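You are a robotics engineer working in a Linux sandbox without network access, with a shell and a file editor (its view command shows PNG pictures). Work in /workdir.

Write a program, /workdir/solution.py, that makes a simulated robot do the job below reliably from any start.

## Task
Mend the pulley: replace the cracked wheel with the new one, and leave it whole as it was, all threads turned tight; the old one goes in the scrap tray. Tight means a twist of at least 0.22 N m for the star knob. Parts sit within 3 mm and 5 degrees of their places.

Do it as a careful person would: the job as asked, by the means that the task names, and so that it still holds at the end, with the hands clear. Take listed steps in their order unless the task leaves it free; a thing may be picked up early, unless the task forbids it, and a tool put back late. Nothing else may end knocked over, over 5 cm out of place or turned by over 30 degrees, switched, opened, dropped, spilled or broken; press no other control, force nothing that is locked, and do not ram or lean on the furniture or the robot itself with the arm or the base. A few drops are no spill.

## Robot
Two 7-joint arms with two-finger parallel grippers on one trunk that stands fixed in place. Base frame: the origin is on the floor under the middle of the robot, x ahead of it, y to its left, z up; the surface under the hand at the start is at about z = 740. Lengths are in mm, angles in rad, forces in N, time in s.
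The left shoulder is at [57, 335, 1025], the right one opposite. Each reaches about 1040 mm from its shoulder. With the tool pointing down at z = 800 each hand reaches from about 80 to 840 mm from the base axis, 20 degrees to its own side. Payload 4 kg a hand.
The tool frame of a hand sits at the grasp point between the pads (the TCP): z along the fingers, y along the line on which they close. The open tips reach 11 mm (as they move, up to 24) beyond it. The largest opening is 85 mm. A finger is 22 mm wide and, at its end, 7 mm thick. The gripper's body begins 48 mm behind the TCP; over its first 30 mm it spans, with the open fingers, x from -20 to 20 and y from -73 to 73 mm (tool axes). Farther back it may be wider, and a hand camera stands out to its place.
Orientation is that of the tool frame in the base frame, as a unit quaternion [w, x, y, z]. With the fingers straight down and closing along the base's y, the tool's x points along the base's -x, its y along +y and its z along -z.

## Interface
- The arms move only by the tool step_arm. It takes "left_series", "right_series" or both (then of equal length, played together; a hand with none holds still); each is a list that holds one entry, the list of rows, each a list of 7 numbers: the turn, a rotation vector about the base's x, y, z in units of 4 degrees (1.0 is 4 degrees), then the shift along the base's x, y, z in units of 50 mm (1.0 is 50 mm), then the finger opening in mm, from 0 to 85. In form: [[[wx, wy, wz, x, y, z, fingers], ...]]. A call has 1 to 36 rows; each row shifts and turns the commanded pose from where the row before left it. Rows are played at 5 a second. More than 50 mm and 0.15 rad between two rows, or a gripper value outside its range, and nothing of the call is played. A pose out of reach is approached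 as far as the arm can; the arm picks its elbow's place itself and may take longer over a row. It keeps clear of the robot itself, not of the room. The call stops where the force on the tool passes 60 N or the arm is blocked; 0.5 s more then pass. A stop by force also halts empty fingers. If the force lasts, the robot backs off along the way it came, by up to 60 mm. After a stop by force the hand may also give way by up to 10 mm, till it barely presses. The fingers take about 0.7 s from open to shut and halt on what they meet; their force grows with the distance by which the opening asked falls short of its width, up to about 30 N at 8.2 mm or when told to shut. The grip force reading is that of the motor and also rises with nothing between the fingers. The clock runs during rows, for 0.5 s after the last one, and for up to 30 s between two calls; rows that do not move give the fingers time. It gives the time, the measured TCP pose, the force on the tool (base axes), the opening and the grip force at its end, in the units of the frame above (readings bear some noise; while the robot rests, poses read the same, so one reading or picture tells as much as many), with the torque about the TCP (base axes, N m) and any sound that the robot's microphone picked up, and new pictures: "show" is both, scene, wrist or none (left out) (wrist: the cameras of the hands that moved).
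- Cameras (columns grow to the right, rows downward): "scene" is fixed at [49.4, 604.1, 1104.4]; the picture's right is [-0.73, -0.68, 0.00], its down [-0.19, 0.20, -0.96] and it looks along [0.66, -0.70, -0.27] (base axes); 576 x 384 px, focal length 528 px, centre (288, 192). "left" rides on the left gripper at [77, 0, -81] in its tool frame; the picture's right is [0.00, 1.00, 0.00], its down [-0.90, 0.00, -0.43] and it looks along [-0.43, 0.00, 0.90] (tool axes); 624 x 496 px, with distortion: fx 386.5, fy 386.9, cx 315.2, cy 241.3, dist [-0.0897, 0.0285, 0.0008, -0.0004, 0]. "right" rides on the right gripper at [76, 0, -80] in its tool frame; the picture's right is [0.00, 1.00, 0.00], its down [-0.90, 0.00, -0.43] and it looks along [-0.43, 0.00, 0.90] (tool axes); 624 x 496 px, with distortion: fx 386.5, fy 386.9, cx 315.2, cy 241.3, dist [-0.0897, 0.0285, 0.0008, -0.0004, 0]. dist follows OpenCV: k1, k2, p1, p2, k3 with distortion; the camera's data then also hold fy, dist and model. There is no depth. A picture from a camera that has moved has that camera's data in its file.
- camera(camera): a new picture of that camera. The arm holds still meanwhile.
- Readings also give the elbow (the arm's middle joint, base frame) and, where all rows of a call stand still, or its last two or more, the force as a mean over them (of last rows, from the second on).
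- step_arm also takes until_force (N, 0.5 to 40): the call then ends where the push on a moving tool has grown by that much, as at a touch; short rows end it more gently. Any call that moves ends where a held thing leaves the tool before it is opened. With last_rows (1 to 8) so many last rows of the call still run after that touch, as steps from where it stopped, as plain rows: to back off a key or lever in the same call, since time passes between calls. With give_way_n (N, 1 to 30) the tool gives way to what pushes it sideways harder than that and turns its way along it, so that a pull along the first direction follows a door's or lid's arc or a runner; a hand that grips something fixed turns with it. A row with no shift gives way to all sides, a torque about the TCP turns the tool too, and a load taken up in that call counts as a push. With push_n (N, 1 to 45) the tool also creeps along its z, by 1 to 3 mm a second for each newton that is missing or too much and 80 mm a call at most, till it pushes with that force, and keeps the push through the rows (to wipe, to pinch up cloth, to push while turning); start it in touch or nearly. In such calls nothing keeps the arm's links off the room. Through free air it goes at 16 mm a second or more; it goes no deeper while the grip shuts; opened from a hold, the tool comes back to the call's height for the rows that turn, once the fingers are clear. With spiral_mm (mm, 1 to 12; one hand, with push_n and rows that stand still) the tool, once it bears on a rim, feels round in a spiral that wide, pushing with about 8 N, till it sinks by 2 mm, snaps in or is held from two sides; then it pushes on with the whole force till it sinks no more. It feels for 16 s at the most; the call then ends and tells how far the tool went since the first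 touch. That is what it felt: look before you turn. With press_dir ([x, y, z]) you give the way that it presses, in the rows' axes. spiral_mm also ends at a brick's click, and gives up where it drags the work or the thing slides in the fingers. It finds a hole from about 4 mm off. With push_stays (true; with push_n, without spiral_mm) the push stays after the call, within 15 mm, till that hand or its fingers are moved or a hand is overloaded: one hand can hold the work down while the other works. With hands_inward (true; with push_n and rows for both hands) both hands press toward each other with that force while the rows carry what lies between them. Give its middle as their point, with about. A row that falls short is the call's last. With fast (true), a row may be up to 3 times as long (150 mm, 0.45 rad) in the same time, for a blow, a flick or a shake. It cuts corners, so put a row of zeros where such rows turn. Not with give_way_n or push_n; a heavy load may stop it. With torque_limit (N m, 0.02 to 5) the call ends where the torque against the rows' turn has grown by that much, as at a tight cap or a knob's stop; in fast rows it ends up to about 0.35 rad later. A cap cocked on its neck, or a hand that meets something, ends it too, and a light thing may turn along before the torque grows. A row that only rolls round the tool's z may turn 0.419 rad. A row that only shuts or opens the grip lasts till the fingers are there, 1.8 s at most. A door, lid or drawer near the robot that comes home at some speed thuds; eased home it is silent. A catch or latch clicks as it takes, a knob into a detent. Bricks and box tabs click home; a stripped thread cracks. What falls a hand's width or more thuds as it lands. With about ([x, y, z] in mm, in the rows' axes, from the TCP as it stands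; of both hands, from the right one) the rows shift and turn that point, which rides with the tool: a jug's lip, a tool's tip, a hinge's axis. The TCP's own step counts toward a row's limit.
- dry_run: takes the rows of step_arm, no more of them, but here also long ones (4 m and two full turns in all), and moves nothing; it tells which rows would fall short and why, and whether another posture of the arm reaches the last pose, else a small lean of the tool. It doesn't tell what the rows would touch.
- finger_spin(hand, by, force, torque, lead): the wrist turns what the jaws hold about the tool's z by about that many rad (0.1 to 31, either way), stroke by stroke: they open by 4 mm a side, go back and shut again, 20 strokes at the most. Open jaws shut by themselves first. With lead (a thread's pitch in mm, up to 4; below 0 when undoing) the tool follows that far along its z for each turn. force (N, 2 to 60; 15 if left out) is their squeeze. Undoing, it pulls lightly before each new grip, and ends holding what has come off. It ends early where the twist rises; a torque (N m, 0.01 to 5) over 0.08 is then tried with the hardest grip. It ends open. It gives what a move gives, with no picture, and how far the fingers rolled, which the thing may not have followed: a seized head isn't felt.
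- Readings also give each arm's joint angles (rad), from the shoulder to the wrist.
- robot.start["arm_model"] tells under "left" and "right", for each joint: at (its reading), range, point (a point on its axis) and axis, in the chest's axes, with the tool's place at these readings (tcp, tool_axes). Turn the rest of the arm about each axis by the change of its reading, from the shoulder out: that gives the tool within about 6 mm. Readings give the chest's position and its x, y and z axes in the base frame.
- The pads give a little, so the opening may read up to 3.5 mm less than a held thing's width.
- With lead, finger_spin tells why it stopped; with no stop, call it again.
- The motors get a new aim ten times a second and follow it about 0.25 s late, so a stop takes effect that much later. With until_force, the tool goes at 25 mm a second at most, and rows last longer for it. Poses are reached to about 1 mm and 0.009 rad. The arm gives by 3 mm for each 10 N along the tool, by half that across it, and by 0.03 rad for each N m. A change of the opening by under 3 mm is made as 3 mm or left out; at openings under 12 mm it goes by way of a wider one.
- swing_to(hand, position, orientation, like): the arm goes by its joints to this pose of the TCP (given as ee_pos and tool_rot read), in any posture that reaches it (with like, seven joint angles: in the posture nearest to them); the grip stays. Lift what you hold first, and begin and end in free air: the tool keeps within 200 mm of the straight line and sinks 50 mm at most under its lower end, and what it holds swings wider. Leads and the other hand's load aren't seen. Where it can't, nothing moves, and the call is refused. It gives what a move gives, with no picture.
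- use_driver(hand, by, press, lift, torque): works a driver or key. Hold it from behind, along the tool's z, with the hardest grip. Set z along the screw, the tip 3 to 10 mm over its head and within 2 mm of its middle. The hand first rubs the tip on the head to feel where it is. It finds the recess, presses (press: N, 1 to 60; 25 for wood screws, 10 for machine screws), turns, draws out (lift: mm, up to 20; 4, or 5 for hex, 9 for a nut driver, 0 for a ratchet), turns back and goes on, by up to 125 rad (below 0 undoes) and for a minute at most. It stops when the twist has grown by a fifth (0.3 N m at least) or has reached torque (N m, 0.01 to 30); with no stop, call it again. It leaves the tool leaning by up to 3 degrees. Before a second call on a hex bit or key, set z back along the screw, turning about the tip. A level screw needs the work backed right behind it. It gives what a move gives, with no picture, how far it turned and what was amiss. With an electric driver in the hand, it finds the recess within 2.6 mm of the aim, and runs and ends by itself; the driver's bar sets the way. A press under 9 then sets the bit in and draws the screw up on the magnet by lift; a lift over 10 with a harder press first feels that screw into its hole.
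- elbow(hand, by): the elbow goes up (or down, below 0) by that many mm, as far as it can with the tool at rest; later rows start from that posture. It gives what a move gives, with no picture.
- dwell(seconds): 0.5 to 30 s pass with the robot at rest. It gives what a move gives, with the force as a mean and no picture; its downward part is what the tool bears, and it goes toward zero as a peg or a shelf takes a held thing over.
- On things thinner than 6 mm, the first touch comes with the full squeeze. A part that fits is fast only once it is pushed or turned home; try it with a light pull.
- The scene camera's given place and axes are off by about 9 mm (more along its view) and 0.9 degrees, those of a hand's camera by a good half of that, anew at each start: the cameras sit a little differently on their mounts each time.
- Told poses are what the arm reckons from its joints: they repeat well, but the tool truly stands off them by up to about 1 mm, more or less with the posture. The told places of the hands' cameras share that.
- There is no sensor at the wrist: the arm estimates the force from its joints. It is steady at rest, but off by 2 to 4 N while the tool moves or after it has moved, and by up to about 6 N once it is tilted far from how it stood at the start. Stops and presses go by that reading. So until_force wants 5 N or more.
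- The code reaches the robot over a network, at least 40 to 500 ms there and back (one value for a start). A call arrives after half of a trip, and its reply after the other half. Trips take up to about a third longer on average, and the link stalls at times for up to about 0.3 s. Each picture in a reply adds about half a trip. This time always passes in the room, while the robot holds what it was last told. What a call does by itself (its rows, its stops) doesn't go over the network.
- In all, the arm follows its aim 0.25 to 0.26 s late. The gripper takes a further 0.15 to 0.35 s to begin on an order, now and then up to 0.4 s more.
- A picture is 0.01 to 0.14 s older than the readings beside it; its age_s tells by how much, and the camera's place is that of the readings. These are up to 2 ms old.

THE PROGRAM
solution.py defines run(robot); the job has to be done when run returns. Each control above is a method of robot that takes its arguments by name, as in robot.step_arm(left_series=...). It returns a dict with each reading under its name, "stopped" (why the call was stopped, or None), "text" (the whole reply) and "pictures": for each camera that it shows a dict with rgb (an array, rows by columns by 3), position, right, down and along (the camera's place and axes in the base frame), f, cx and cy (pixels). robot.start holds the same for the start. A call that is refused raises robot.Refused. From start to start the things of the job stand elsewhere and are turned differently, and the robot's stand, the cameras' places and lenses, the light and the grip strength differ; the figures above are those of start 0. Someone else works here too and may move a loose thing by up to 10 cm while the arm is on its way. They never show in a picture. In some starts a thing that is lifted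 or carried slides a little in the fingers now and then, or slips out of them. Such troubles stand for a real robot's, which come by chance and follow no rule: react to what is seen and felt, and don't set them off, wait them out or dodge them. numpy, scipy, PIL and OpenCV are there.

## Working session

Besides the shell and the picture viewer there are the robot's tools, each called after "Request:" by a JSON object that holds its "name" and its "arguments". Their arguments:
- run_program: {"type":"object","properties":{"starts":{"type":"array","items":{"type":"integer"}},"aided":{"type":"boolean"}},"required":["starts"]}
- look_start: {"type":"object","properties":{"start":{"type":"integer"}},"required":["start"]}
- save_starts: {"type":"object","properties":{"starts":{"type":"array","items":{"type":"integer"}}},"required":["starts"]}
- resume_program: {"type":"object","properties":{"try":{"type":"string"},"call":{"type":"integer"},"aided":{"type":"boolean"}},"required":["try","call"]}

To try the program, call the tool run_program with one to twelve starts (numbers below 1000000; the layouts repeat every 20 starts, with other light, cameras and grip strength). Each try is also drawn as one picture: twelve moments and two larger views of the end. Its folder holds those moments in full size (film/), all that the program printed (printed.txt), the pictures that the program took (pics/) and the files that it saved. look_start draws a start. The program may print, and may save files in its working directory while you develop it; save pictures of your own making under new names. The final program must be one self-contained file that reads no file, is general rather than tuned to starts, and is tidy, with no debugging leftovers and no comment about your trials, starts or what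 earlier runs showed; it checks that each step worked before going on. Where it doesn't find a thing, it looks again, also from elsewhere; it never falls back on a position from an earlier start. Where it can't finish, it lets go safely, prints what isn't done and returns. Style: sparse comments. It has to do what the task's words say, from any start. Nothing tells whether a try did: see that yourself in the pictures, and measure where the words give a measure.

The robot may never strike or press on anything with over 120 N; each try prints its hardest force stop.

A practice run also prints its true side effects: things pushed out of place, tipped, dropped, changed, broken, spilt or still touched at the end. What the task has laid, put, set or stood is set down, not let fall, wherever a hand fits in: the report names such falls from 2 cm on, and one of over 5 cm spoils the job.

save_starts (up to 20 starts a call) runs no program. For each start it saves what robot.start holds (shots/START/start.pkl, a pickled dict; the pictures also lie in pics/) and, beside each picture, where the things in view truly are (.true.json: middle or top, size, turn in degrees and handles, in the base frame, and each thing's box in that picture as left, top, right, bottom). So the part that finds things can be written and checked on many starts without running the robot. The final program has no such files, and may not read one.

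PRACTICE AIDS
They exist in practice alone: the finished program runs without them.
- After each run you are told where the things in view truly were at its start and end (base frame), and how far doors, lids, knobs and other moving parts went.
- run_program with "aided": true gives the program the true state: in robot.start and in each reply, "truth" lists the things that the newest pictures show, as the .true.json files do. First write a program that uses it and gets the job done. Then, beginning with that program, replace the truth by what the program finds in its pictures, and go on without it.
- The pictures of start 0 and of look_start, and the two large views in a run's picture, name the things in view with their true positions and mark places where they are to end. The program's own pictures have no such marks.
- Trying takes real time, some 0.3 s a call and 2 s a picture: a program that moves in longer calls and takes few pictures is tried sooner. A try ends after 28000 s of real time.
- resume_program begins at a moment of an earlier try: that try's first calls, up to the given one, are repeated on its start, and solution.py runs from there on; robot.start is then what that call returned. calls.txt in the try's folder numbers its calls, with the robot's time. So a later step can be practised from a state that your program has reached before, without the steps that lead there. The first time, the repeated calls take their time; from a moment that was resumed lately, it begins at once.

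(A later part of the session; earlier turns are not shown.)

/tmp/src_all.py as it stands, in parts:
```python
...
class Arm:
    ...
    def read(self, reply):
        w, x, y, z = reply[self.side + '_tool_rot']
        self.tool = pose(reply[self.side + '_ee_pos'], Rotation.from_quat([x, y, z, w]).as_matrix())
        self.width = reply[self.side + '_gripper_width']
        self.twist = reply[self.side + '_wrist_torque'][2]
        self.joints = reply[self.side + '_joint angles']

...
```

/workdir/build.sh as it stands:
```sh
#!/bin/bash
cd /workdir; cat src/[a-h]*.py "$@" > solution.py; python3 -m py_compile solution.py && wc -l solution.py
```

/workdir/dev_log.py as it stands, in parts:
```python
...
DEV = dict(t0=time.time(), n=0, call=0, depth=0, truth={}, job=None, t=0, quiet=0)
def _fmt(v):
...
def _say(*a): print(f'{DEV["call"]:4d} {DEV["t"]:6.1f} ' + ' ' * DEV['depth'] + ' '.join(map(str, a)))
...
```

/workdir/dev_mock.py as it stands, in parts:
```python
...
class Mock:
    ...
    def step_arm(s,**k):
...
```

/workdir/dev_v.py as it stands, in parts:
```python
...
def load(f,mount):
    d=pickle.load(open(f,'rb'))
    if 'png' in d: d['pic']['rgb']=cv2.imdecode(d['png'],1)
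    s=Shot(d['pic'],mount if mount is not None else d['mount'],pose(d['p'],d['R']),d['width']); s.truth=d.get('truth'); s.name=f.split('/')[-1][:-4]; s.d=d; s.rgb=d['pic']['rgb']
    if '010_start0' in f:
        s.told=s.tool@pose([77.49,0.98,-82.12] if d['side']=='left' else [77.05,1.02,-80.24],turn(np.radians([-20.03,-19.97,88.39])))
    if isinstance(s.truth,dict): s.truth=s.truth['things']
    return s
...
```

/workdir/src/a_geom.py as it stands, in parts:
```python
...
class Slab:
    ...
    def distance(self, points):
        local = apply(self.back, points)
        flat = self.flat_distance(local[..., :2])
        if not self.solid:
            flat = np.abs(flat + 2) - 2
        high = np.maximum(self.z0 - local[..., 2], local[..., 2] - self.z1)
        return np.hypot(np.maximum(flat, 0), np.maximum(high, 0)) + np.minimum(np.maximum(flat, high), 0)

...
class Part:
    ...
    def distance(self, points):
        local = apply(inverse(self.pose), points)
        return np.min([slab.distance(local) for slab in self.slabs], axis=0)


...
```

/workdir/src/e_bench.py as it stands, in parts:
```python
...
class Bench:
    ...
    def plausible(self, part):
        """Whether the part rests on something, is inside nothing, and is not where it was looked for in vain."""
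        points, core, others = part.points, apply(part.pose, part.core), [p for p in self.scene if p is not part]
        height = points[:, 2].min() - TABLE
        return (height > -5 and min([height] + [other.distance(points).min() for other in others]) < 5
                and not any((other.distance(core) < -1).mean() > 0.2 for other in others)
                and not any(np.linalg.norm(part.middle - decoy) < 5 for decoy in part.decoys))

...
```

```bash
cd /workdir && python3 - <<'EOF'
s=open('src/e_bench.py').read()
s=s.replace('''        return (height > -5 and min([height] + [other.distance(points).min() for other in others]) < 5
''','''        gaps = [min(other.distance(points).min(), part.distance(other.points).min()) for other in others]
        return (height > -5 and min([height] + gaps) < 5
''')
open('src/e_bench.py','w').write(s)
EOF
cat > dev_drop.py <<'EOF'

_rng = {}
_dropped = {}
def _hook(robot, name, k):
    job = DEV['job']; arm = job.arms[0]
    if 'r' not in _rng: _rng['r'] = np.random.default_rng(int(np.asarray(robot.start['pictures']['left']['rgb'], np.int64).sum()))
    rng = _rng['r']; key = arm.side + '_series'
    if name == 'step_arm' and arm.load and list(k) == [key] and len(k[key][0]) >= 5:
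        tag = (id(arm.load), job.bench.new.mounted); n = _dropped.get(tag, 0); _dropped[tag] = n + 1
        if rng.random() < (P_DROP.get(arm.load.kind, 0.5) if n == 0 else 0.1):
            rows = [list(r) for r in k[key][0]]; at = int(rng.integers(0, len(rows) - 1))
            for r in rows[at:]: r[6] = arm.width + 10
            _say('FORCED DROP', _fmt(arm.load), at, len(rows))
            r = robot.step_arm(**{key: [rows[:at + 5]]})
            r = dict(robot.step_arm(**{key: [[[0, 0, 0, 0, 0, 0, rows[-1][6]]] * 2]}))
            r['stopped'] = 'the held thing left the tool'
            return r
    return getattr(robot, name)(**k)
P_DROP = dict(knob=0.7, hanger=0.7, spacer=0.4, ring=0.5, plate=0.5, wheel=0.6)
DEV['hook'] = _hook
EOF
sed -i 's/\[-500:\]/[-200:]/' dev_log.py; ./build.sh dev_log.py dev_drop.py
```

```text
1567 solution.py
```

Request:
{"name": "run_program", "arguments": {"starts": [20,21,22,23,24,26,27,28,30,33,35,36], "aided": true}}

```text
start 20: the program ran to its end; ended at 826 s after 392 calls; force stops 0; side effects: none; picture: runs/012_start20/film.png
truly, at the start (base frame, mm): side plate middle [645.0, 90.0, 796.0], turned -90.0 degrees; hanger middle [645.0, 90.0, 824.0], turned -90.0 degrees; wheel middle [645.0, 148.0, 764.0], turned -90.0 degrees; spacer middle [645.0, 148.0, 798.0], turned -90.0 degrees; wheel middle [643.0, 301.0, 756.0], turned -154.0 degrees; star knob middle [645.0, 148.0, 819.0], turned -90.0 degrees; star knob middle [645.0, 32.0, 819.0], turned -90.0 degrees; cracked wheel middle [645.0, 32.0, 764.0], turned -90.0 degrees; scrap tray top [640.0, -200.0, 744.0], turned -90.0 degrees; locking comb middle [560.0, 545.0, 763.0], turned 0.0 degrees; pulley frame middle [645.0, 90.0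, 780.0], turned -90.0 degrees; scrap tray middle [640.0, -200.0, 757.0], turned -90.0 degrees
truly, at the end (base frame, mm): side plate middle [645.0, 90.0, 796.0], turned -90.0 degrees; hanger middle [645.0, 90.0, 824.0], turned -90.0 degrees; wheel middle [645.0, 148.0, 764.0], turned -90.0 degrees; spacer middle [645.0, 148.0, 798.0], turned -90.0 degrees; wheel middle [643.0, 301.0, 756.0], turned -154.0 degrees; spacer middle [645.0, 32.0, 798.0], turned -90.0 degrees; star knob middle [645.0, 148.0, 819.0], turned -90.0 degrees; star knob middle [571.0, 23.0, 755.0], turned -79.0 degrees; cracked wheel middle [645.0, 32.0, 764.0], turned -90.0 degrees; scrap tray middle [640.0, -200.0, 757.0], turned -90.0 degrees
ew wheel; put on the thrust ring; put on the side plate; put on the spacer; put on the spacer; put on the hanger; put on and tighten a star knob; put on and tighten a star knob; check the scrap tray.

start 21: the program ran to its end; ended at 2654 s after 1343 calls; force stops 0; side effects: pb knob1 on the floor; picture: runs/012_start21/film.png
truly, at the start (base frame, mm): side plate middle [695.0, 140.0, 796.0], turned -90.0 degrees; hanger middle [695.0, 140.0, 824.0], turned -90.0 degrees; wheel middle [695.0, 198.0, 764.0], turned -90.0 degrees; spacer middle [695.0, 198.0, 798.0], turned -90.0 degrees; wheel middle [755.0, 421.0, 756.0], turned 42.0 degrees; star knob middle [695.0, 198.0, 819.0], turned -90.0 degrees; star knob middle [695.0, 82.0, 819.0], turned -90.0 degrees; cracked wheel middle [695.0, 82.0, 764.0], turned -90.0 degrees; scrap tray top [690.0, -150.0, 744.0], turned -90.0 degrees; pulley frame middle [695.0, 140.0, 780.0], turned -90.0 degrees; scrap tray middle [690.0, -150.0, 757.0], turned -90.0 degrees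; locking comb middle [610.0, 595.0, 763.0], turned 0.0 degrees
truly, at the end (base frame, mm): side plate middle [695.0, 141.0, 796.0], turned -90.0 degrees; hanger middle [695.0, 141.0, 824.0], turned -91.0 degrees; wheel middle [695.0, 199.0, 764.0], turned -90.0 degrees; wheel middle [695.0, 83.0, 764.0], turned 129.0 degrees; star knob middle [695.0, 199.0, 819.0], turned -17.0 degrees; cracked wheel middle [691.0, -153.0, 760.0], turned -160.0 degrees; scrap tray top [690.0, -150.0, 744.0], turned -90.0 degrees; locking comb middle [610.0, 595.0, 763.0], turned 0.0 degrees
s.
Trying again: the star knob is not where it was.
Trying again: the star knob is not where it was.
Stopped: too many attempts failed. Not done: put on and tighten a star knob; check the scrap tray.

start 22: the program ran to its end; ended at 982 s after 414 calls; force stops 0; side effects: pb knob1 on the floor; picture: runs/012_start22/film.png
truly, at the start (base frame, mm): side plate middle [545.0, 40.0, 796.0], turned -90.0 degrees; hanger middle [545.0, 40.0, 824.0], turned -90.0 degrees; wheel middle [545.0, 98.0, 764.0], turned -90.0 degrees; spacer middle [545.0, 98.0, 798.0], turned -90.0 degrees; wheel middle [615.0, 339.0, 756.0], turned -117.0 degrees; spacer middle [545.0, -18.0, 798.0], turned -90.0 degrees; star knob middle [545.0, 98.0, 819.0], turned -90.0 degrees; star knob middle [545.0, -18.0, 819.0], turned -90.0 degrees; cracked wheel middle [545.0, -18.0, 764.0], turned -90.0 degrees; scrap tray top [540.0, -250.0, 744.0], turned -90.0 degrees; scrap tray middle [540.0, -250.0, 757.0], turned -90.0 degrees; pulley frame middle [545.0, 40.0, 780.0], turned -90.0 degrees; leaflet middle [818.0, -5.0, 873.0], turned -77.0 degrees; locking comb middle [460.0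, 495.0, 763.0], turned 0.0 degrees
truly, at the end (base frame, mm): side plate middle [545.0, 42.0, 799.0], turned -92.0 degrees; hanger middle [547.0, 42.0, 827.0], turned -92.0 degrees; wheel middle [545.0, 99.0, 766.0], turned -92.0 degrees; spacer middle [547.0, 100.0, 800.0], turned -92.0 degrees; wheel middle [615.0, 339.0, 756.0], turned -117.0 degrees; star knob middle [549.0, 100.0, 821.0], turned -92.0 degrees; cracked wheel middle [541.0, -17.0, 769.0], turned -93.0 degrees; scrap tray top [540.0, -250.0, 744.0], turned -90.0 degrees; locking comb middle [460.0, 495.0, 763.0], turned 0.0 degrees; scrap tray middle [540.0, -250.0, 757.0], turned -90.0 degrees; pulley frame middle [544.0, 41.0, 783.0], turned -92.0 degrees
ew wheel; put on the thrust ring; put on the side plate; put on the spacer; put on the spacer; put on the hanger; put on and tighten a star knob; put on and tighten a star knob; check the scrap tray.

start 23: the program ran to its end; ended at 609 s after 304 calls; force stops 0; side effects: none; picture: runs/012_start23/film.png
truly, at the start (base frame, mm): side plate middle [645.0, 90.0, 796.0], turned -90.0 degrees; hanger middle [645.0, 90.0, 824.0], turned -90.0 degrees; wheel middle [645.0, 148.0, 764.0], turned -90.0 degrees; spacer middle [645.0, 148.0, 798.0], turned -90.0 degrees; wheel middle [650.0, 296.0, 756.0], turned -171.0 degrees; spacer middle [645.0, 32.0, 798.0], turned -90.0 degrees; star knob middle [645.0, 148.0, 819.0], turned -90.0 degrees; star knob middle [645.0, 32.0, 819.0], turned -90.0 degrees; cracked wheel middle [645.0, 32.0, 764.0], turned -90.0 degrees; scrap tray top [640.0, -200.0, 744.0], turned -90.0 degrees; scrap tray middle [640.0, -200.0, 757.0], turned -90.0 degrees; pulley frame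 middle [645.0, 90.0, 780.0], turned -90.0 degrees
truly, at the end (base frame, mm): side plate middle [645.0, 90.0, 796.0], turned -90.0 degrees; hanger middle [645.0, 90.0, 824.0], turned -90.0 degrees; wheel middle [645.0, 148.0, 764.0], turned -90.0 degrees; wheel middle [650.0, 296.0, 756.0], turned -171.0 degrees; star knob middle [505.0, 218.0, 758.0], turned 80.0 degrees; cracked wheel middle [645.0, 32.0, 764.0], turned -90.0 degrees; scrap tray middle [640.0, -200.0, 757.0], turned -90.0 degrees
ew wheel; put on the thrust ring; put on the side plate; put on the spacer; put on the spacer; put on the hanger; put on and tighten a star knob; put on and tighten a star knob; check the scrap tray.

start 24: the program ran to its end; ended at 2289 s after 1306 calls; force stops 0; side effects: none; picture: runs/012_start24/film.png
truly, at the start (base frame, mm): side plate middle [595.0, 40.0, 796.0], turned -90.0 degrees; hanger middle [595.0, 40.0, 824.0], turned -90.0 degrees; wheel middle [595.0, 98.0, 764.0], turned -90.0 degrees; spacer middle [595.0, 98.0, 798.0], turned -90.0 degrees; wheel middle [565.0, 264.0, 756.0], turned -18.0 degrees; spacer middle [595.0, -18.0, 798.0], turned -90.0 degrees; star knob middle [595.0, 98.0, 819.0], turned -90.0 degrees; star knob middle [595.0, -18.0, 819.0], turned -90.0 degrees; cracked wheel middle [595.0, -18.0, 764.0], turned -90.0 degrees; scrap tray top [590.0, -250.0, 744.0], turned -90.0 degrees; scrap tray middle [590.0, -250.0, 757.0], turned -90.0 degrees; pulley frame middle [595.0, 40.0, 780.0], turned -90.0 degrees; leaflet middle [801.0, 107.0, 873.0], turned -92.0 degrees; locking comb middle [510.0, 495.0, 763.0], turned 0.0 degrees
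truly, at the end (base frame, mm): side plate middle [595.0, 40.0, 796.0], turned -90.0 degrees; hanger middle [445.0, -4.0, 761.0], turned -90.0 degrees; wheel middle [595.0, 98.0, 764.0], turned -108.0 degrees; spacer middle [498.0, 159.0, 744.0], turned -77.0 degrees; wheel middle [595.0, -18.0, 764.0], turned -49.0 degrees; spacer middle [595.0, -18.0, 798.0], turned -119.0 degrees; star knob middle [457.0, 89.0, 755.0], turned 142.0 degrees; star knob middle [499.0, 24.0, 752.0], turned -170.0 degrees; cracked wheel middle [591.0, -250.0, 760.0], turned -62.0 degrees; locking comb middle [510.0, 495.0, 763.0], turned 0.0 degrees; scrap tray middle [590.0, -250.0, 757.0], turned -90.0 degrees
 is in the way of the fingers.
Stopped: too many attempts failed. Not done: put on the spacer; put on the hanger; put on and tighten a star knob; put on and tighten a star knob; check the scrap tray.

start 26: the program ran to its end; ended at 1725 s after 870 calls; force stops 0; side effects: none; picture: runs/012_start26/film.png
truly, at the start (base frame, mm): side plate middle [595.0, 90.0, 796.0], turned -90.0 degrees; hanger middle [595.0, 90.0, 824.0], turned -90.0 degrees; wheel middle [595.0, 148.0, 764.0], turned -90.0 degrees; spacer middle [595.0, 148.0, 798.0], turned -90.0 degrees; wheel middle [623.0, 401.0, 756.0], turned -134.0 degrees; spacer middle [595.0, 32.0, 798.0], turned -90.0 degrees; star knob middle [595.0, 148.0, 819.0], turned -90.0 degrees; star knob middle [595.0, 32.0, 819.0], turned -90.0 degrees; cracked wheel middle [595.0, 32.0, 764.0], turned -90.0 degrees; scrap tray top [590.0, -200.0, 744.0], turned -90.0 degrees; pulley frame middle [595.0, 90.0, 780.0], turned -90.0 degrees; scrap tray middle [590.0, -200.0, 757.0], turned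 -90.0 degrees; leaflet middle [862.0, 175.0, 873.0], turned -76.0 degrees; locking comb middle [510.0, 545.0, 763.0], turned 0.0 degrees
truly, at the end (base frame, mm): side plate middle [595.0, 90.0, 796.0], turned -89.0 degrees; hanger middle [439.0, 91.0, 761.0], turned -91.0 degrees; wheel middle [594.0, 147.0, 764.0], turned -90.0 degrees; spacer middle [491.0, 207.0, 744.0], turned -92.0 degrees; wheel middle [595.0, 32.0, 764.0], turned -7.0 degrees; spacer middle [499.0, 0.0, 744.0], turned -89.0 degrees; star knob middle [496.0, 175.0, 752.0], turned -85.0 degrees; star knob middle [495.0, 69.0, 752.0], turned -82.0 degrees; cracked wheel middle [592.0, -204.0, 760.0], turned -132.0 degrees; scrap tray top [590.0, -201.0, 744.0], turned -90.0 degrees; locking comb middle [510.0, 545.0, 763.0], turned 0.0 degrees; scrap tray middle [590.0, -201.0, 757.0], turned -90.0 degrees; pulley frame middle [595.0, 90.0, 780.0], turned -90.0 degrees
 get there.
Stopped: too many attempts failed. Not done: put on the spacer; put on the spacer; put on the hanger; put on and tighten a star knob; put on and tighten a star knob; check the scrap tray.

start 27: the program ran to its end; ended at 1593 s after 876 calls; force stops 0; side effects: none; picture: runs/012_start27/film.png
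truly, at the start (base frame, mm): side plate middle [595.0, -10.0, 796.0], turned -90.0 degrees; hanger middle [595.0, -10.0, 824.0], turned -90.0 degrees; wheel middle [595.0, 48.0, 764.0], turned -90.0 degrees; spacer middle [595.0, 48.0, 798.0], turned -90.0 degrees; wheel middle [552.0, 210.0, 756.0], turned -144.0 degrees; spacer middle [595.0, -68.0, 798.0], turned -90.0 degrees; star knob middle [595.0, 48.0, 819.0], turned -90.0 degrees; star knob middle [595.0, -68.0, 819.0], turned -90.0 degrees; cracked wheel middle [595.0, -68.0, 764.0], turned -90.0 degrees; scrap tray top [590.0, -300.0, 744.0], turned -90.0 degrees; pulley frame middle [595.0, -10.0, 780.0], turned -90.0 degrees; leaflet middle [849.0, 76.0, 873.0], turned -93.0 degrees; locking comb middle [510.0, 445.0, 763.0], turned 0.0 degrees; scrap tray middle [590.0, -300.0, 757.0], turned -90.0 degrees
truly, at the end (base frame, mm): 
ew wheel; put on the thrust ring; put on the side plate; put on the spacer; put on the spacer; put on the hanger; put on and tighten a star knob; put on and tighten a star knob; check the scrap tray.

start 28: the program ran to its end; ended at 1216 s after 584 calls; force stops 0; side effects: none; picture: runs/012_start28/film.png
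truly, at the start (base frame, mm): side plate middle [695.0, 140.0, 796.0], turned -90.0 degrees; hanger middle [695.0, 140.0, 824.0], turned -90.0 degrees; wheel middle [695.0, 198.0, 764.0], turned -90.0 degrees; spacer middle [695.0, 198.0, 798.0], turned -90.0 degrees; wheel middle [673.0, 397.0, 756.0], turned 106.0 degrees; spacer middle [695.0, 82.0, 798.0], turned -90.0 degrees; star knob middle [695.0, 198.0, 819.0], turned -90.0 degrees; star knob middle [695.0, 82.0, 819.0], turned -90.0 degrees; cracked wheel middle [695.0, 82.0, 764.0], turned -90.0 degrees; scrap tray top [690.0, -150.0, 744.0], turned -90.0 degrees; scrap tray middle [690.0, -150.0, 757.0], turned -90.0 degrees; pulley frame middle [695.0, 140.0, 780.0], turned -90.0 degrees
truly, at the end (base frame, mm): side plate middle [694.0, 141.0, 796.0], turned -90.0 degrees; hanger middle [595.0, 134.0, 750.0], turned -78.0 degrees; wheel middle [695.0, 199.0, 764.0], turned -90.0 degrees; spacer middle [694.0, 199.0, 798.0], turned -90.0 degrees; wheel middle [673.0, 397.0, 756.0], turned 106.0 degrees; spacer middle [694.0, 83.0, 798.0], turned -90.0 degrees; star knob middle [582.0, 231.0, 752.0], turned 153.0 degrees; star knob middle [588.0, 98.0, 752.0], turned -95.0 degrees; cracked wheel middle [695.0, 83.0, 764.0], turned -89.0 degrees; scrap tray top [690.0, -150.0, 744.0], turned -90.0 degrees; locking comb middle [610.0, 595.0, 763.0], turned 0.0 degrees
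ew wheel; put on the thrust ring; put on the side plate; put on the spacer; put on the spacer; put on the hanger; put on and tighten a star knob; put on and tighten a star knob; check the scrap tray.

start 30: the program ran to its end; ended at 1978 s after 848 calls; force stops 0; side effects: none; picture: runs/012_start30/film.png
truly, at the start (base frame, mm): side plate middle [595.0, 40.0, 796.0], turned -90.0 degrees; hanger middle [595.0, 40.0, 824.0], turned -90.0 degrees; wheel middle [595.0, 98.0, 764.0], turned -90.0 degrees; spacer middle [595.0, 98.0, 798.0], turned -90.0 degrees; wheel middle [563.0, 280.0, 756.0], turned 5.0 degrees; spacer middle [595.0, -18.0, 798.0], turned -90.0 degrees; star knob middle [595.0, 98.0, 819.0], turned -90.0 degrees; star knob middle [595.0, -18.0, 819.0], turned -90.0 degrees; cracked wheel middle [595.0, -18.0, 764.0], turned -90.0 degrees; scrap tray top [590.0, -250.0, 744.0], turned -90.0 degrees; scrap tray middle [590.0, -250.0, 757.0], turned -90.0 degrees; pulley frame middle [595.0, 40.0, 780.0], turned -90.0 degrees
truly, at the end (base frame, mm): side plate middle [529.0, 103.0, 760.0], turned -94.0 degrees; hanger middle [453.0, 36.0, 761.0], turned -85.0 degrees; wheel middle [595.0, 98.0, 764.0], turned -91.0 degrees; thrust ring middle [594.0, 98.0, 785.0], turned -86.0 degrees; spacer middle [498.0, 95.0, 744.0], turned -110.0 degrees; wheel middle [563.0, 280.0, 756.0], turned 5.0 degrees; thrust ring middle [594.0, -18.0, 784.0], turned -88.0 degrees; spacer middle [500.0, -65.0, 744.0], turned -89.0 degrees; star knob middle [444.0, 147.0, 752.0], turned -60.0 degrees; star knob middle [494.0, 4.0, 752.0], turned 33.0 degrees; cracked wheel middle [595.0, -18.0, 764.0], turned -90.0 degrees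; scrap tray top [590.0, -250.0, 744.0], turned -90.0 degrees; scrap tray middle [590.0, -250.0, 757.0], turned -90.0 degrees
ew wheel; put on the thrust ring; put on the side plate; put on the spacer; put on the spacer; put on the hanger; put on and tighten a star knob; put on and tighten a star knob; check the scrap tray.

start 33: the program ran to its end; ended at 1085 s after 556 calls; force stops 0; side effects: none; picture: runs/012_start33/film.png
truly, at the start (base frame, mm): side plate middle [595.0, 40.0, 796.0], turned -90.0 degrees; hanger middle [595.0, 40.0, 824.0], turned -90.0 degrees; wheel middle [595.0, 98.0, 764.0], turned -90.0 degrees; spacer middle [595.0, 98.0, 798.0], turned -90.0 degrees; wheel middle [621.0, 374.0, 756.0], turned -106.0 degrees; spacer middle [595.0, -18.0, 798.0], turned -90.0 degrees; star knob middle [595.0, 98.0, 819.0], turned -90.0 degrees; star knob middle [595.0, -18.0, 819.0], turned -90.0 degrees; cracked wheel middle [595.0, -18.0, 764.0], turned -90.0 degrees; scrap tray top [590.0, -250.0, 744.0], turned -90.0 degrees; scrap tray middle [590.0, -250.0, 757.0], turned -90.0 degrees; pulley frame middle [595.0, 40.0, 780.0], turned -90.0 degrees; leaflet middle [837.0, -35.0, 873.0], turned -93.0 degrees
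truly, at the end (base frame, mm): side plate middle [595.0, 40.0, 796.0], turned -90.0 degrees; hanger middle [517.0, 49.0, 761.0], turned -91.0 degrees; wheel middle [595.0, 98.0, 764.0], turned -90.0 degrees; spacer middle [510.0, 90.0, 755.0], turned 96.0 degrees; wheel middle [621.0, 374.0, 756.0], turned -106.0 degrees; star knob middle [482.0, 101.0, 755.0], turned -102.0 degrees; star knob middle [473.0, -20.0, 758.0], turned -72.0 degrees; cracked wheel middle [595.0, -18.0, 764.0], turned -90.0 degrees; scrap tray top [590.0, -250.0, 744.0], turned -90.0 degrees; locking comb middle [510.0, 495.0, 763.0], turned 0.0 degrees; scrap tray middle [590.0, -250.0, 757.0], turned -90.0 degrees
ew wheel; put on the thrust ring; put on the side plate; put on the spacer; put on the spacer; put on the hanger; put on and tighten a star knob; put on and tighten a star knob; check the scrap tray.

start 35: the program ran to its end; ended at 1237 s after 573 calls; force stops 0; side effects: none; picture: runs/012_start35/film.png
truly, at the start (base frame, mm): side plate middle [695.0, -10.0, 796.0], turned -90.0 degrees; hanger middle [695.0, -10.0, 824.0], turned -90.0 degrees; wheel middle [695.0, 48.0, 764.0], turned -90.0 degrees; spacer middle [695.0, 48.0, 798.0], turned -90.0 degrees; wheel middle [758.0, 177.0, 756.0], turned 172.0 degrees; spacer middle [695.0, -68.0, 798.0], turned -90.0 degrees; star knob middle [695.0, 48.0, 819.0], turned -90.0 degrees; star knob middle [695.0, -68.0, 819.0], turned -90.0 degrees; cracked wheel middle [695.0, -68.0, 764.0], turned -90.0 degrees; scrap tray top [690.0, -300.0, 744.0], turned -90.0 degrees; scrap tray middle [690.0, -300.0, 757.0], turned -90.0 degrees; pulley frame middle [695.0, -10.0, 780.0], turned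 -90.0 degrees
truly, at the end (base frame, mm): side plate middle [695.0, -9.0, 796.0], turned -90.0 degrees; hanger middle [659.0, -16.0, 752.0], turned -84.0 degrees; wheel middle [695.0, 49.0, 764.0], turned -90.0 degrees; spacer middle [695.0, 49.0, 798.0], turned -90.0 degrees; wheel middle [758.0, 177.0, 756.0], turned 172.0 degrees; spacer middle [696.0, -67.0, 798.0], turned -90.0 degrees; star knob middle [584.0, 52.0, 752.0], turned -9.0 degrees; star knob middle [594.0, -42.0, 752.0], turned 18.0 degrees; cracked wheel middle [696.0, -67.0, 764.0], turned -90.0 degrees; scrap tray top [690.0, -300.0, 744.0], turned -90.0 degrees; locking comb middle [610.0, 445.0, 763.0], turned 0.0 degrees; scrap tray middle [690.0, -300.0, 757.0], turned -90.0 degrees; axle middle [503.0, 694.0, 754.0], turned -90.0 degrees
ew wheel; put on the thrust ring; put on the side plate; put on the spacer; put on the spacer; put on the hanger; put on and tighten a star knob; put on and tighten a star knob; check the scrap tray.

start 36: the program ran to its end; ended at 1918 s after 911 calls; force stops 0; side effects: none; picture: runs/012_start36/film.png
truly, at the start (base frame, mm): side plate middle [545.0, 40.0, 796.0], turned -90.0 degrees; hanger middle [545.0, 40.0, 824.0], turned -90.0 degrees; wheel middle [545.0, 98.0, 764.0], turned -90.0 degrees; spacer middle [545.0, 98.0, 798.0], turned -90.0 degrees; wheel middle [403.0, 172.0, 756.0], turned 77.0 degrees; spacer middle [545.0, -18.0, 798.0], turned -90.0 degrees; star knob middle [545.0, 98.0, 819.0], turned -90.0 degrees; star knob middle [545.0, -18.0, 819.0], turned -90.0 degrees; cracked wheel middle [545.0, -18.0, 764.0], turned -90.0 degrees; scrap tray top [540.0, -250.0, 744.0], turned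 -90.0 degrees; leaflet middle [707.0, 117.0, 873.0], turned -89.0 degrees; locking comb middle [460.0, 495.0, 763.0], turned 0.0 degrees; scrap tray middle [540.0, -250.0, 757.0], turned -90.0 degrees; pulley frame middle [545.0, 40.0, 780.0], turned -90.0 degrees
truly, at the end (base frame, mm): side plate middle [361.0, -205.0, 746.0], turned -90.0 degrees; hanger middle [360.0, 1.0, 761.0], turned -90.0 degrees; wheel middle [545.0, 98.0, 764.0], turned -90.0 degrees; thrust ring middle [545.0, 98.0, 784.0], turned -90.0 degrees; spacer middle [492.0, 246.0, 744.0], turned 123.0 degrees; wheel middle [403.0, 172.0, 756.0], turned 77.0 degrees; thrust ring middle [460.0, -125.0, 744.0], turned -111.0 degrees; spacer middle [450.0, -70.0, 744.0], turned -90.0 degrees; star knob middle [451.0, 54.0, 752.0], turned 140.0 degrees; star knob middle [421.0, -18.0, 752.0], turned -133.0 degrees; cracked wheel middle [551.0, -262.0, 760.0], turned 151.0 degrees; scrap tray top [540.0, -254.0, 744.0], turned -90.0 degrees; locking comb middle [460.0, 495.0, 763.0], turned 0.0 degrees; scrap tray middle [540.0, -254.0, 757.0], turned -90.0 degrees; pulley frame middle [545.0, 40.0, 780.0], turned -90.0 degrees
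ew wheel; put on the thrust ring; put on the side plate; put on the spacer; put on the spacer; put on the hanger; put on and tighten a star knob; put on and tighten a star knob; check the scrap tray.
```

```bash
cd /workdir && ls && wc -l src/*.py && cat build.sh && cat src/g_job.py
```

```text
__pycache__
build.sh
dev_cal.py
dev_cam.py
dev_crop.py
dev_dims.py
dev_dims2.py
dev_drop.py
dev_l.py
dev_log.py
dev_m.py
dev_mock.py
dev_mont.py
dev_moves.py
dev_replay.py
dev_spot.py
dev_stat.py
dev_sup.py
dev_truth.py
dev_v.py
exp.py
lib0.py
pics
runs
shots
solution.py
src
start0
t1.py
t2.py
view
  255 src/a_geom.py
  168 src/b_see.py
   75 src/c_find.py
  171 src/d_arm.py
  230 src/e_bench.py
  103 src/f_plan.py
  451 src/g_job.py
 1453 total
#!/bin/bash
cd /workdir; cat src/[a-h]*.py "$@" > solution.py; python3 -m py_compile solution.py && wc -l solution.py
# ---------------------------------------------------------------- the job

CLEAR = 45.0
PITCH = 1.5
STROKE = 280.0


class Job:
    def __init__(self, robot):
        self.robot, self.bench = robot, Bench()
        self.arms = [Arm(robot, 'left'), Arm(robot, 'right')]

    # -- getting about

    def travel(self, arm, goal):
        """Bring the hand to the goal, over everything on the way; far places are reached from the robot's side."""
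        bench, via = self.bench, None
        if not bench.frame.lost:
            near, far = sorted((arm.aim[:3, 3], goal[:3, 3]), key=lambda point: point[0])
            if far[0] > max(near[0], bench.frame.at[0]) + 30:
                via = np.array([max(near[0], bench.frame.at[0]), far[1], far[2]])
        path = arm.path(goal, via, 20 if arm.load else 30)
        body = hand_points(round(arm.width))
        if arm.load:
            body = np.vstack([body, apply(arm.held, np.vstack([arm.load.hull, arm.load.hull * (0.5, 0.5, 1),
                                                               arm.load.hull * (1, 0, 1)]))])
        else:
            body = np.vstack([body, hand_points(round(arm.opening))])
        relief, needed = bench.relief(10, arm.load, 2), []
        for frame in path:
            points = apply(frame, body)
            needed.append(frame[2, 3] + (np.maximum(relief(points) + 9, TABLE + CLEAR) - points[:, 2]).max())
        places = np.array([frame[:3, 3] for frame in path])
        heights = np.maximum((needed - 0.6 * apart(places[:, None], places)).max(1), places[:, 2])
        arm.follow([shifted(frame, UP * (z - frame[2, 3])) for frame, z in zip(path, heights)] + [goal], 36)

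    def retire(self, arm):
        self.travel(arm, arm.stance(arm.home, 0))

    def use(self, arm):
        """Make it the working arm, with the other out of its way."""
        if arm is not self.arms[0]:
            self.retire(self.arms[0])
            self.arms.reverse()
        return arm

    def nearest_arm(self, point):
        tool = hand_pose((point[0], point[1], TABLE), 0)
        return self.use(min(self.arms, key=lambda arm: (arm.hemmed_in(tool), max(apart(arm.shoulder, point), 670))))

    def view(self, arm, position, wound):
        if not arm.load:
            arm.opening = 85
        self.travel(arm, arm.stance(position, np.clip(wound, -WRIST_TURN, WRIST_TURN)))
        return arm.look()

    def close_views(self, arm, point, wound):
        """Two pictures of a point: from straight above, and from where the hand will come down on it."""
        over = np.array([point[0], point[1], max(point[2] + 45, TABLE + 75)])
        forward = arm.stance(over, wound)[:3, 0] * (1, 1, 0)
        return [self.view(arm, over - forward * back, wound) for back in (50, 0)]

    # -- finding things

    def find_pulley(self):
        bench, plate = self.bench, self.bench.plate
        for x, y in ((600, 90), (700, 60), (480, 90), (620, 300), (600, -160), (760, 220)):
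            arm = self.nearest_arm((x, y))
            shot = self.view(arm, (x, y, TABLE + 320), -WRIST_TURN * arm.sign)
            turns = attitudes(plate, 0, TABLE + plate.seat[2, 3])
            fit, frame = bench.sight_pulley(shot, Survey([shot], 'red', (x, y), 380, 3).candidates(plate, turns, 8))
            if fit > SEEN and abs(frame[2, 3] - TABLE) < 35:
                return bench.place_pulley(pose((*frame[:2, 3], TABLE), about_z(heading(frame[:, 0]))))
        raise Trouble('the pulley was not found')

    def find_cracked_side(self, shots):
        """The cracked wheel is the bleached one."""
        bench, light = self.bench, []
        for wheel in (bench.old, bench.sound):
            face = apply(wheel.pose, 40 * circle(60) + 21.5 * UP)
            seen = [sample(shot.colour, shot.project(face))[shot.shows(face, bench.scene)] for shot in shots]
            light.append(np.median(np.vstack(seen)))
        if max(light) < 1.3 * min(light):
            raise Trouble('neither wheel stands out as the cracked one')
        if light[0] < light[1]:
            bench.place_pulley(bench.frame.pose @ pose(rotation=about_z(180)))

    def look_around(self):
        bench = self.bench
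        overview = [Shot(self.robot.start['pictures'][arm.side], arm.mount, arm.tool, arm.width) for arm in self.arms]
        self.retire(self.arms[1])
        self.find_pulley()
        for arm in list(self.arms):
            self.use(arm)
            for height in (155, 180, 165):
                over = bench.frame.at + UP * height
                shots = [self.view(arm, over, wound * arm.sign) for wound in (-145, -50, 50, 145)]
                if bench.calibrate(arm.mount, shots):
                    break
            else:
                raise Trouble(f'the {arm.side} camera could not make out the pulley')
            self.find_cracked_side(shots)
            for x, y in ((-140, 150), (0, 260)):
                overview.append(self.view(arm, bench.frame.at + (x, y * arm.sign, 310), WRIST_TURN * arm.sign))
        bench.chart_room(overview)
        for part in (bench.tray, bench.new):
            if not bench.spot(part, overview, bench.frame.at, 520):
                self.sweep(part)
        return True

    def sweep(self, part):
        """Look for the part all over the table."""
        for side in (1, -1):
            for x, y in ((-120, 120), (40, 200), (40, 380), (-120, 380)):
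                centre = self.bench.frame.at + (x, y * side, 0)
                centre[1] = max(centre[1], -360)
                arm = self.nearest_arm(centre)
                shots = [self.view(arm, centre + UP * 310, wound * arm.sign) for wound in (-100, 20, 140)]
                if self.bench.spot(part, shots, centre, 300):
                    return
        raise Defeat(f'the {part.name} was not found')

    def look_about(self, place):
        """Four pictures around a place, which also show whether anything there has been moved."""
        centre = np.array([min(place[0], self.bench.frame.at[0]), place[1], TABLE + 190])
        arm = self.nearest_arm(centre)
        way = -1 if arm.wound(arm.tool) < 0 else 1
        shots = [self.view(arm, centre, wound * way) for wound in (135, 45, -45, -135)]
        self.bench.audit(shots)
        return shots

    def take_stock(self):
        """Find whatever has dropped or was moved: first around where it last was."""
        bench = self.bench
        for part in bench.parts * 2:
            if part.lost:
                if not bench.spot(part, self.look_about(part.at), part.at, 240):
                    self.sweep(part)
                part.mounted = self.on_stud(part)
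                if part is not bench.tray and part.at[0] < bench.frame.at[0] + 60:
                    arm = self.nearest_arm(part.at)
                    self.inspect(arm, part, arm.wound(arm.tool))

    def inspect(self, arm, part, wound):
        """Measure the part from near by."""
        bench = self.bench
        shots = self.close_views(arm, (*part.middle[:2], part.points[:, 2].max()), wound)
        part.mounted = False
        if apart(part.at, bench.frame.at) < STUD + 15:
            bench.measure_pulley(shots)
        self.confirm(part, shots)
        part.mounted = self.on_stud(part)
        bench.audit(shots)

    def inspect_from_above(self, arm, parts, wound):
        shots = [self.view(arm, parts[0].at + (-20, 0, 190), wound)]
        for part in parts:
            self.confirm(part, shots)

    def confirm(self, part, shots):
        """Fit the part to the pictures; it counts as lost if it is not there."""
        bench, before, middle = self.bench, part.pose, part.middle
        if bench.measure(part, shots) < 1.25 * SEEN or not bench.plausible(part):
            part.pose = before
            if not bench.spot(part, shots, middle, 30 + part.size) or support(part, shots, bench.scene) < SEEN:
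                part.pose, part.lost = before, True
                part.decoys.append(middle)
                raise Trouble(f'the {part.name} is not where it was')
        part.decoys.clear()

    def inspect_pulley(self, arm, tool):
        if self.bench.measure_pulley(self.close_views(arm, (*tool[:2, 3], STUD_TOP), arm.wound(tool))) < SEEN:
            raise Trouble('the pulley is not where it was')

    def inspect_load(self, arm):
        """Measure how the part sits in the fingers."""
        part, shots = arm.load, [arm.look()]
        scene, tries = [part], []
        for slide in (0, 4):
            part.pose = shifted(arm.tool @ arm.held, -UP * slide)
            refine([part], shots, scene, (2, 1, 2, 0, 5, 1), (14, 9, 6, 4, 3), arm.tool[:3, :3])
            tries.append((support(part, shots, scene) - slide / 200, part.pose))
        fit, found = max(tries, key=lambda pair: pair[0])
        if fit > SEEN:
            arm.held = inverse(arm.tool) @ found
        part.pose = arm.tool @ arm.held
        return fit > SEEN

    # -- telling where a part has got to

    def above_seat(self, part):
        return part.at[2] - self.bench.seat(part)[2, 3]

    def on_stud(self, part):
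        error = inverse(self.bench.seat(part)) @ part.pose
        aligned = part.round or abs(error[1, 0]) < 0.05
        return aligned and apart(error[:, 3], (0, 0)) < 2.5 and tilt(error) < 4 and -2.5 < error[2, 3] < 80

    def seated(self, part):
        return self.on_stud(part) and part.at[2] < self.bench.entry(part)[2, 3] + 2.6

    def laid_aside(self, part):
        clear = min(other.distance(part.points).min() for other in self.bench.pulley if other is not part) > 12
        return clear and tilt(part.pose) < 3 and abs(part.at[2] - TABLE) < 3

    def scrapped(self, part):
        points = apply(inverse(self.bench.tray.pose), part.points)
        return (np.abs(points[:, :2]) < self.bench.tray.slabs[0].half).all() and points[:, 2].min() < 9

    # -- moving parts

    def grip(self, arm, tool, width):
        arm.opening = width + 14
        self.travel(arm, shifted(tool, UP * max(24, TABLE + CLEAR + 24 - tool[2, 3])))
        if arm.feel(tool) > 2:
            raise Trouble('something is in the way of the fingers')
        arm.fingers(0)
        if abs(arm.width - width) > 4:
            raise Trouble('the fingers did not close on the part')

    def pick(self, part, plan):
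        arm = plan.arm
        self.grip(arm, plan.start, plan.width)
        arm.load, arm.held, arm.held_width = part, inverse(arm.tool) @ part.pose, arm.width
        rise = STUD_TOP + 9 - part.at[2] if part.mounted else 12
        part.mounted = False
        if arm.feel(shifted(arm.aim, UP * rise), force=14) > 3:
            arm.feel(plan.start)
            arm.let_go()
            raise Trouble(f'the {part.name} is stuck')

    def hover(self, arm, goal, rise):
        """Bring the held part above its goal, making up for any slide in the fingers; give the hand's last pose."""
        end = goal @ inverse(arm.held)
        for _ in range(3):
            if arm.off(shifted(end, UP * rise)) > 12:
                self.travel(arm, shifted(end, UP * rise))
            self.inspect_load(arm)
            end = goal @ inverse(arm.held)
            slid = arm.off(shifted(end, UP * rise))
            arm.follow([shifted(end, UP * rise)], 8)
            if slid < 4:
                break
        return end

    def lay_down(self, arm, goal):
        end = goal @ inverse(arm.held)
        self.travel(arm, shifted(end, UP * CLEAR))
        if arm.feel(shifted(end, UP * 14), 3) > 2 or arm.feel(shifted(self.hover(arm, goal, 14), -UP * 6), 3) > 11:
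            self.bench.forbid(goal[:3, 3])
            raise Trouble('the place is not free')
        arm.let_go()

    def thread_on(self, arm, goal):
        """Lower the held part over the studs, feeling for its holes where it catches."""
        for _ in range(3):
            end = self.hover(arm, goal, STUD_TOP + 9 - goal[2, 3])
            for _ in range(4):
                below = shifted(arm.aim, UP * (end[2, 3] - 4 - arm.aim[2, 3]))
                if arm.feel(below, 3) < 5.8:
                    return arm.let_go()
                caught = arm.tool[2, 3]
                arm.play([still(0)] * 2, push_n=9, spiral_mm=3, press_dir=[0, 0, -1])
                if arm.tool[2, 3] > caught - 1.5:
                    break
            arm.feel(shifted(arm.aim, UP * (STUD_TOP + 9 - arm.load.at[2])), force=14)
        raise Trouble(f'the {arm.load.name} does not go on')

    def withdraw(self):
        """Get the working hand empty and clear."""
        arm = self.arms[0]
        if arm.load:
            self.unload(arm)
        elif arm.opening == 0 and arm.width > 3:
            arm.let_go()
        wound = np.clip(arm.wound(arm.tool), -WRIST_TURN, WRIST_TURN)
        self.travel(arm, arm.stance((*arm.tool[:2, 3], max(arm.tool[2, 3], TABLE + 150)), wound))

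    def unload(self, arm):
        part = arm.load
        planner = Planner(self.bench, [arm], part)
        for lean in (0, tilt(part.pose)):
            for spot in self.bench.spots(part, resting(part, lean, heading(self.bench.frame.pose[:, 0]))):
                ending = planner.ending(arm, arm.width, arm.tool, spot, 10)
                if ending:
                    return self.lay_down(arm, ending[1])
        raise Trouble(f'there is no free place for the {part.name}')

    def bring(self, part, arrived, target=None):
        """Move the part to its seat, to the tray or, with no target, aside; tell whether it is seen to be there."""
        bench = self.bench
        if arrived(part):
            return True
        plan = self.plan(part, target)
        arm = self.use(plan.arm)
        if plan.final and target is bench.frame:
            self.inspect_pulley(arm, plan.end)
        self.inspect(arm, part, arm.wound(plan.start))
        plan = self.plan(part, target)
        if plan.arm is arm and not arrived(part) and bench.scene == bench.parts:
            self.pick(part, plan)
            if not plan.final:
                self.lay_down(arm, plan.goal)
            elif target is bench.frame:
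                self.thread_on(arm, plan.goal)
            else:
                self.inspect_from_above(arm, [target], arm.wound(plan.end))
                self.lay_down(arm, pose(target.at + UP * 4, plan.goal[:3, :3]))
            self.inspect(arm, part, arm.wound(arm.tool))
        return arrived(part)

    def plan(self, part, target):
        planner, plan = Planner(self.bench, self.arms, part), None
        if target is self.bench.tray:
            plan = planner.plan(shifted(target.pose, UP * 4), True)
        elif target:
            plan = planner.plan(self.bench.entry(part), True, 1)
        plan = plan or planner.aside()
        if not plan:
            part.lost = True
            raise Trouble(f'no hand can get at the {part.name}')
        return plan

    def check_scrap(self):
        bench, arm = self.bench, self.nearest_arm(self.bench.tray.at)
        if self.scrapped(bench.old):
            self.inspect_from_above(arm, [bench.tray, bench.old], arm.wound(arm.tool))
        return self.bring(bench.old, self.scrapped, bench.tray)

    # -- the star knobs

    def take_knob(self, knob, wound):
        arm = self.nearest_arm(knob.at)
        self.inspect(arm, knob, wound)
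        if not knob.mounted:
            raise Trouble('the star knob is off its stud')
        height, width, depth, _ = GRIPS['knob'][0]
        place = knob.at + UP * (height - depth + tip_reach(width))
        self.grip(arm, hand_pose(place, arm.easy_yaw(place) + wound), width)
        return arm

    def spin(self, knob, way, strokes):
        """Turn the knob up (way 1) or down (-1) its thread; tell whether it went tight."""
        arm = self.take_knob(knob, -way * STROKE / 2)
        for stroke in range(strokes):
            if stroke:
                if arm.play([still(48)] + arm.roll_rows(-way * STROKE, 48) + [still(0)]) or arm.width < 30:
                    raise Trouble('the fingers lost the star knob')
            height = arm.aim[2, 3]
            rows = arm.roll_rows(way * STROKE, 0, way * PITCH * STROKE / 360)
            stopped = arm.play(rows, **({'torque_limit': 0.45} if way < 0 else {}))
            above = np.clip(self.above_seat(knob) + arm.aim[2, 3] - height, 0, THREAD)
            knob.pose = shifted(knob.pose, UP * (above - self.above_seat(knob)))
            if stopped:
                break
        arm.let_go()
        return bool(stopped)

    def undo_knob(self, knob):
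        """Unscrew the knob; the last strokes are counted from the height that it is seen at."""
        for goal in (THREAD - 3, THREAD + 1.2):
            if not knob.mounted:
                break
            self.spin(knob, 1, max(1, int(np.ceil((goal - self.above_seat(knob)) / (PITCH * STROKE / 360)))))
            self.inspect(self.arms[0], knob, STROKE / 2)
            if knob.mounted and self.above_seat(knob) < min(goal, THREAD) - 2.2:
                return False
        return True

    def wring(self, knob):
        """Twist the seated knob in small steps; give the twist that it took."""
        arm = self.take_knob(knob, 60)
        loaded, slack = [], []
        arm.let_go()
        for _ in range(5):
            arm.play(arm.roll_rows(-4, arm.opening))
            slack.append(arm.twist)
        arm.fingers(0)
        for _ in range(12):
            arm.play(arm.roll_rows(-4, 0))
            loaded.append(arm.twist - np.mean(slack))
            if len(loaded) > 2 and np.mean(loaded[-3:]) > 0.55:
                break
        arm.let_go()
        return np.mean(loaded[len(loaded) // 2:])

    def put_on_knob(self, knob):
        return (self.bring(knob, self.seated, self.bench.frame) and self.spin(knob, -1, 5)
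                and self.wring(knob) > 0.3 and self.above_seat(knob) < 2)

    # -- all of it

    def persist(self, attempt, *arguments):
        """Repeat the attempt until it reports that it is done."""
        troubled = False
        for _ in range(16):
            try:
                if troubled:
                    self.withdraw()
                if attempt != self.look_around:
                    if troubled and self.bench.scene == self.bench.parts:
                        self.look_about(self.arms[0].tool[:3, 3])
                    self.take_stock()
                troubled = False
                if attempt(*arguments):
                    return
            except Trouble as trouble:
                print(f'Trying again: {trouble}.')
                troubled = True
        raise Defeat('too many attempts failed')

    def finish(self):
        """Leave the hands empty and clear."""
        arm = self.arms[0]
        for tries_left in (3, 2, 1, 0):
            try:
                if arm.load and tries_left < 2:
                    arm.feel(shifted(arm.aim, UP * (TABLE - arm.load.points[:, 2].min())))
                    arm.let_go()
                self.withdraw()
                return self.retire(arm)
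            except Trouble as trouble:
                print(f'The hand is not clear yet: {trouble}.')

    def steps(self):
        bench = self.bench
        stack = [bench.hanger, *bench.spacers[::-1], bench.plate, bench.rings[0]]
        yield 'find the things', self.look_around
        for knob in bench.knobs:
            yield 'undo a star knob', self.undo_knob, knob
            yield 'take off that knob', self.bring, knob, self.laid_aside
        for part in stack:
            yield f'take off the {part.name}', self.bring, part, self.laid_aside
        yield 'put the cracked wheel in the scrap tray', self.bring, bench.old, self.scrapped, bench.tray
        for part in [bench.new] + stack[::-1]:
            yield f'put on the {part.name}', self.bring, part, self.seated, bench.frame
        for knob in bench.knobs[::-1]:
            yield 'put on and tighten a star knob', self.put_on_knob, knob
        yield 'check the scrap tray', self.check_scrap


def run(robot):
    job = Job(robot)
    steps = list(job.steps())
    try:
        while steps:
            job.persist(*steps[0][1:])
            steps.pop(0)
    except Defeat as defeat:
        print(f'Stopped: {defeat}. Not done: ' + '; '.join(step[0] for step in steps) + '.')
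    job.finish()
```

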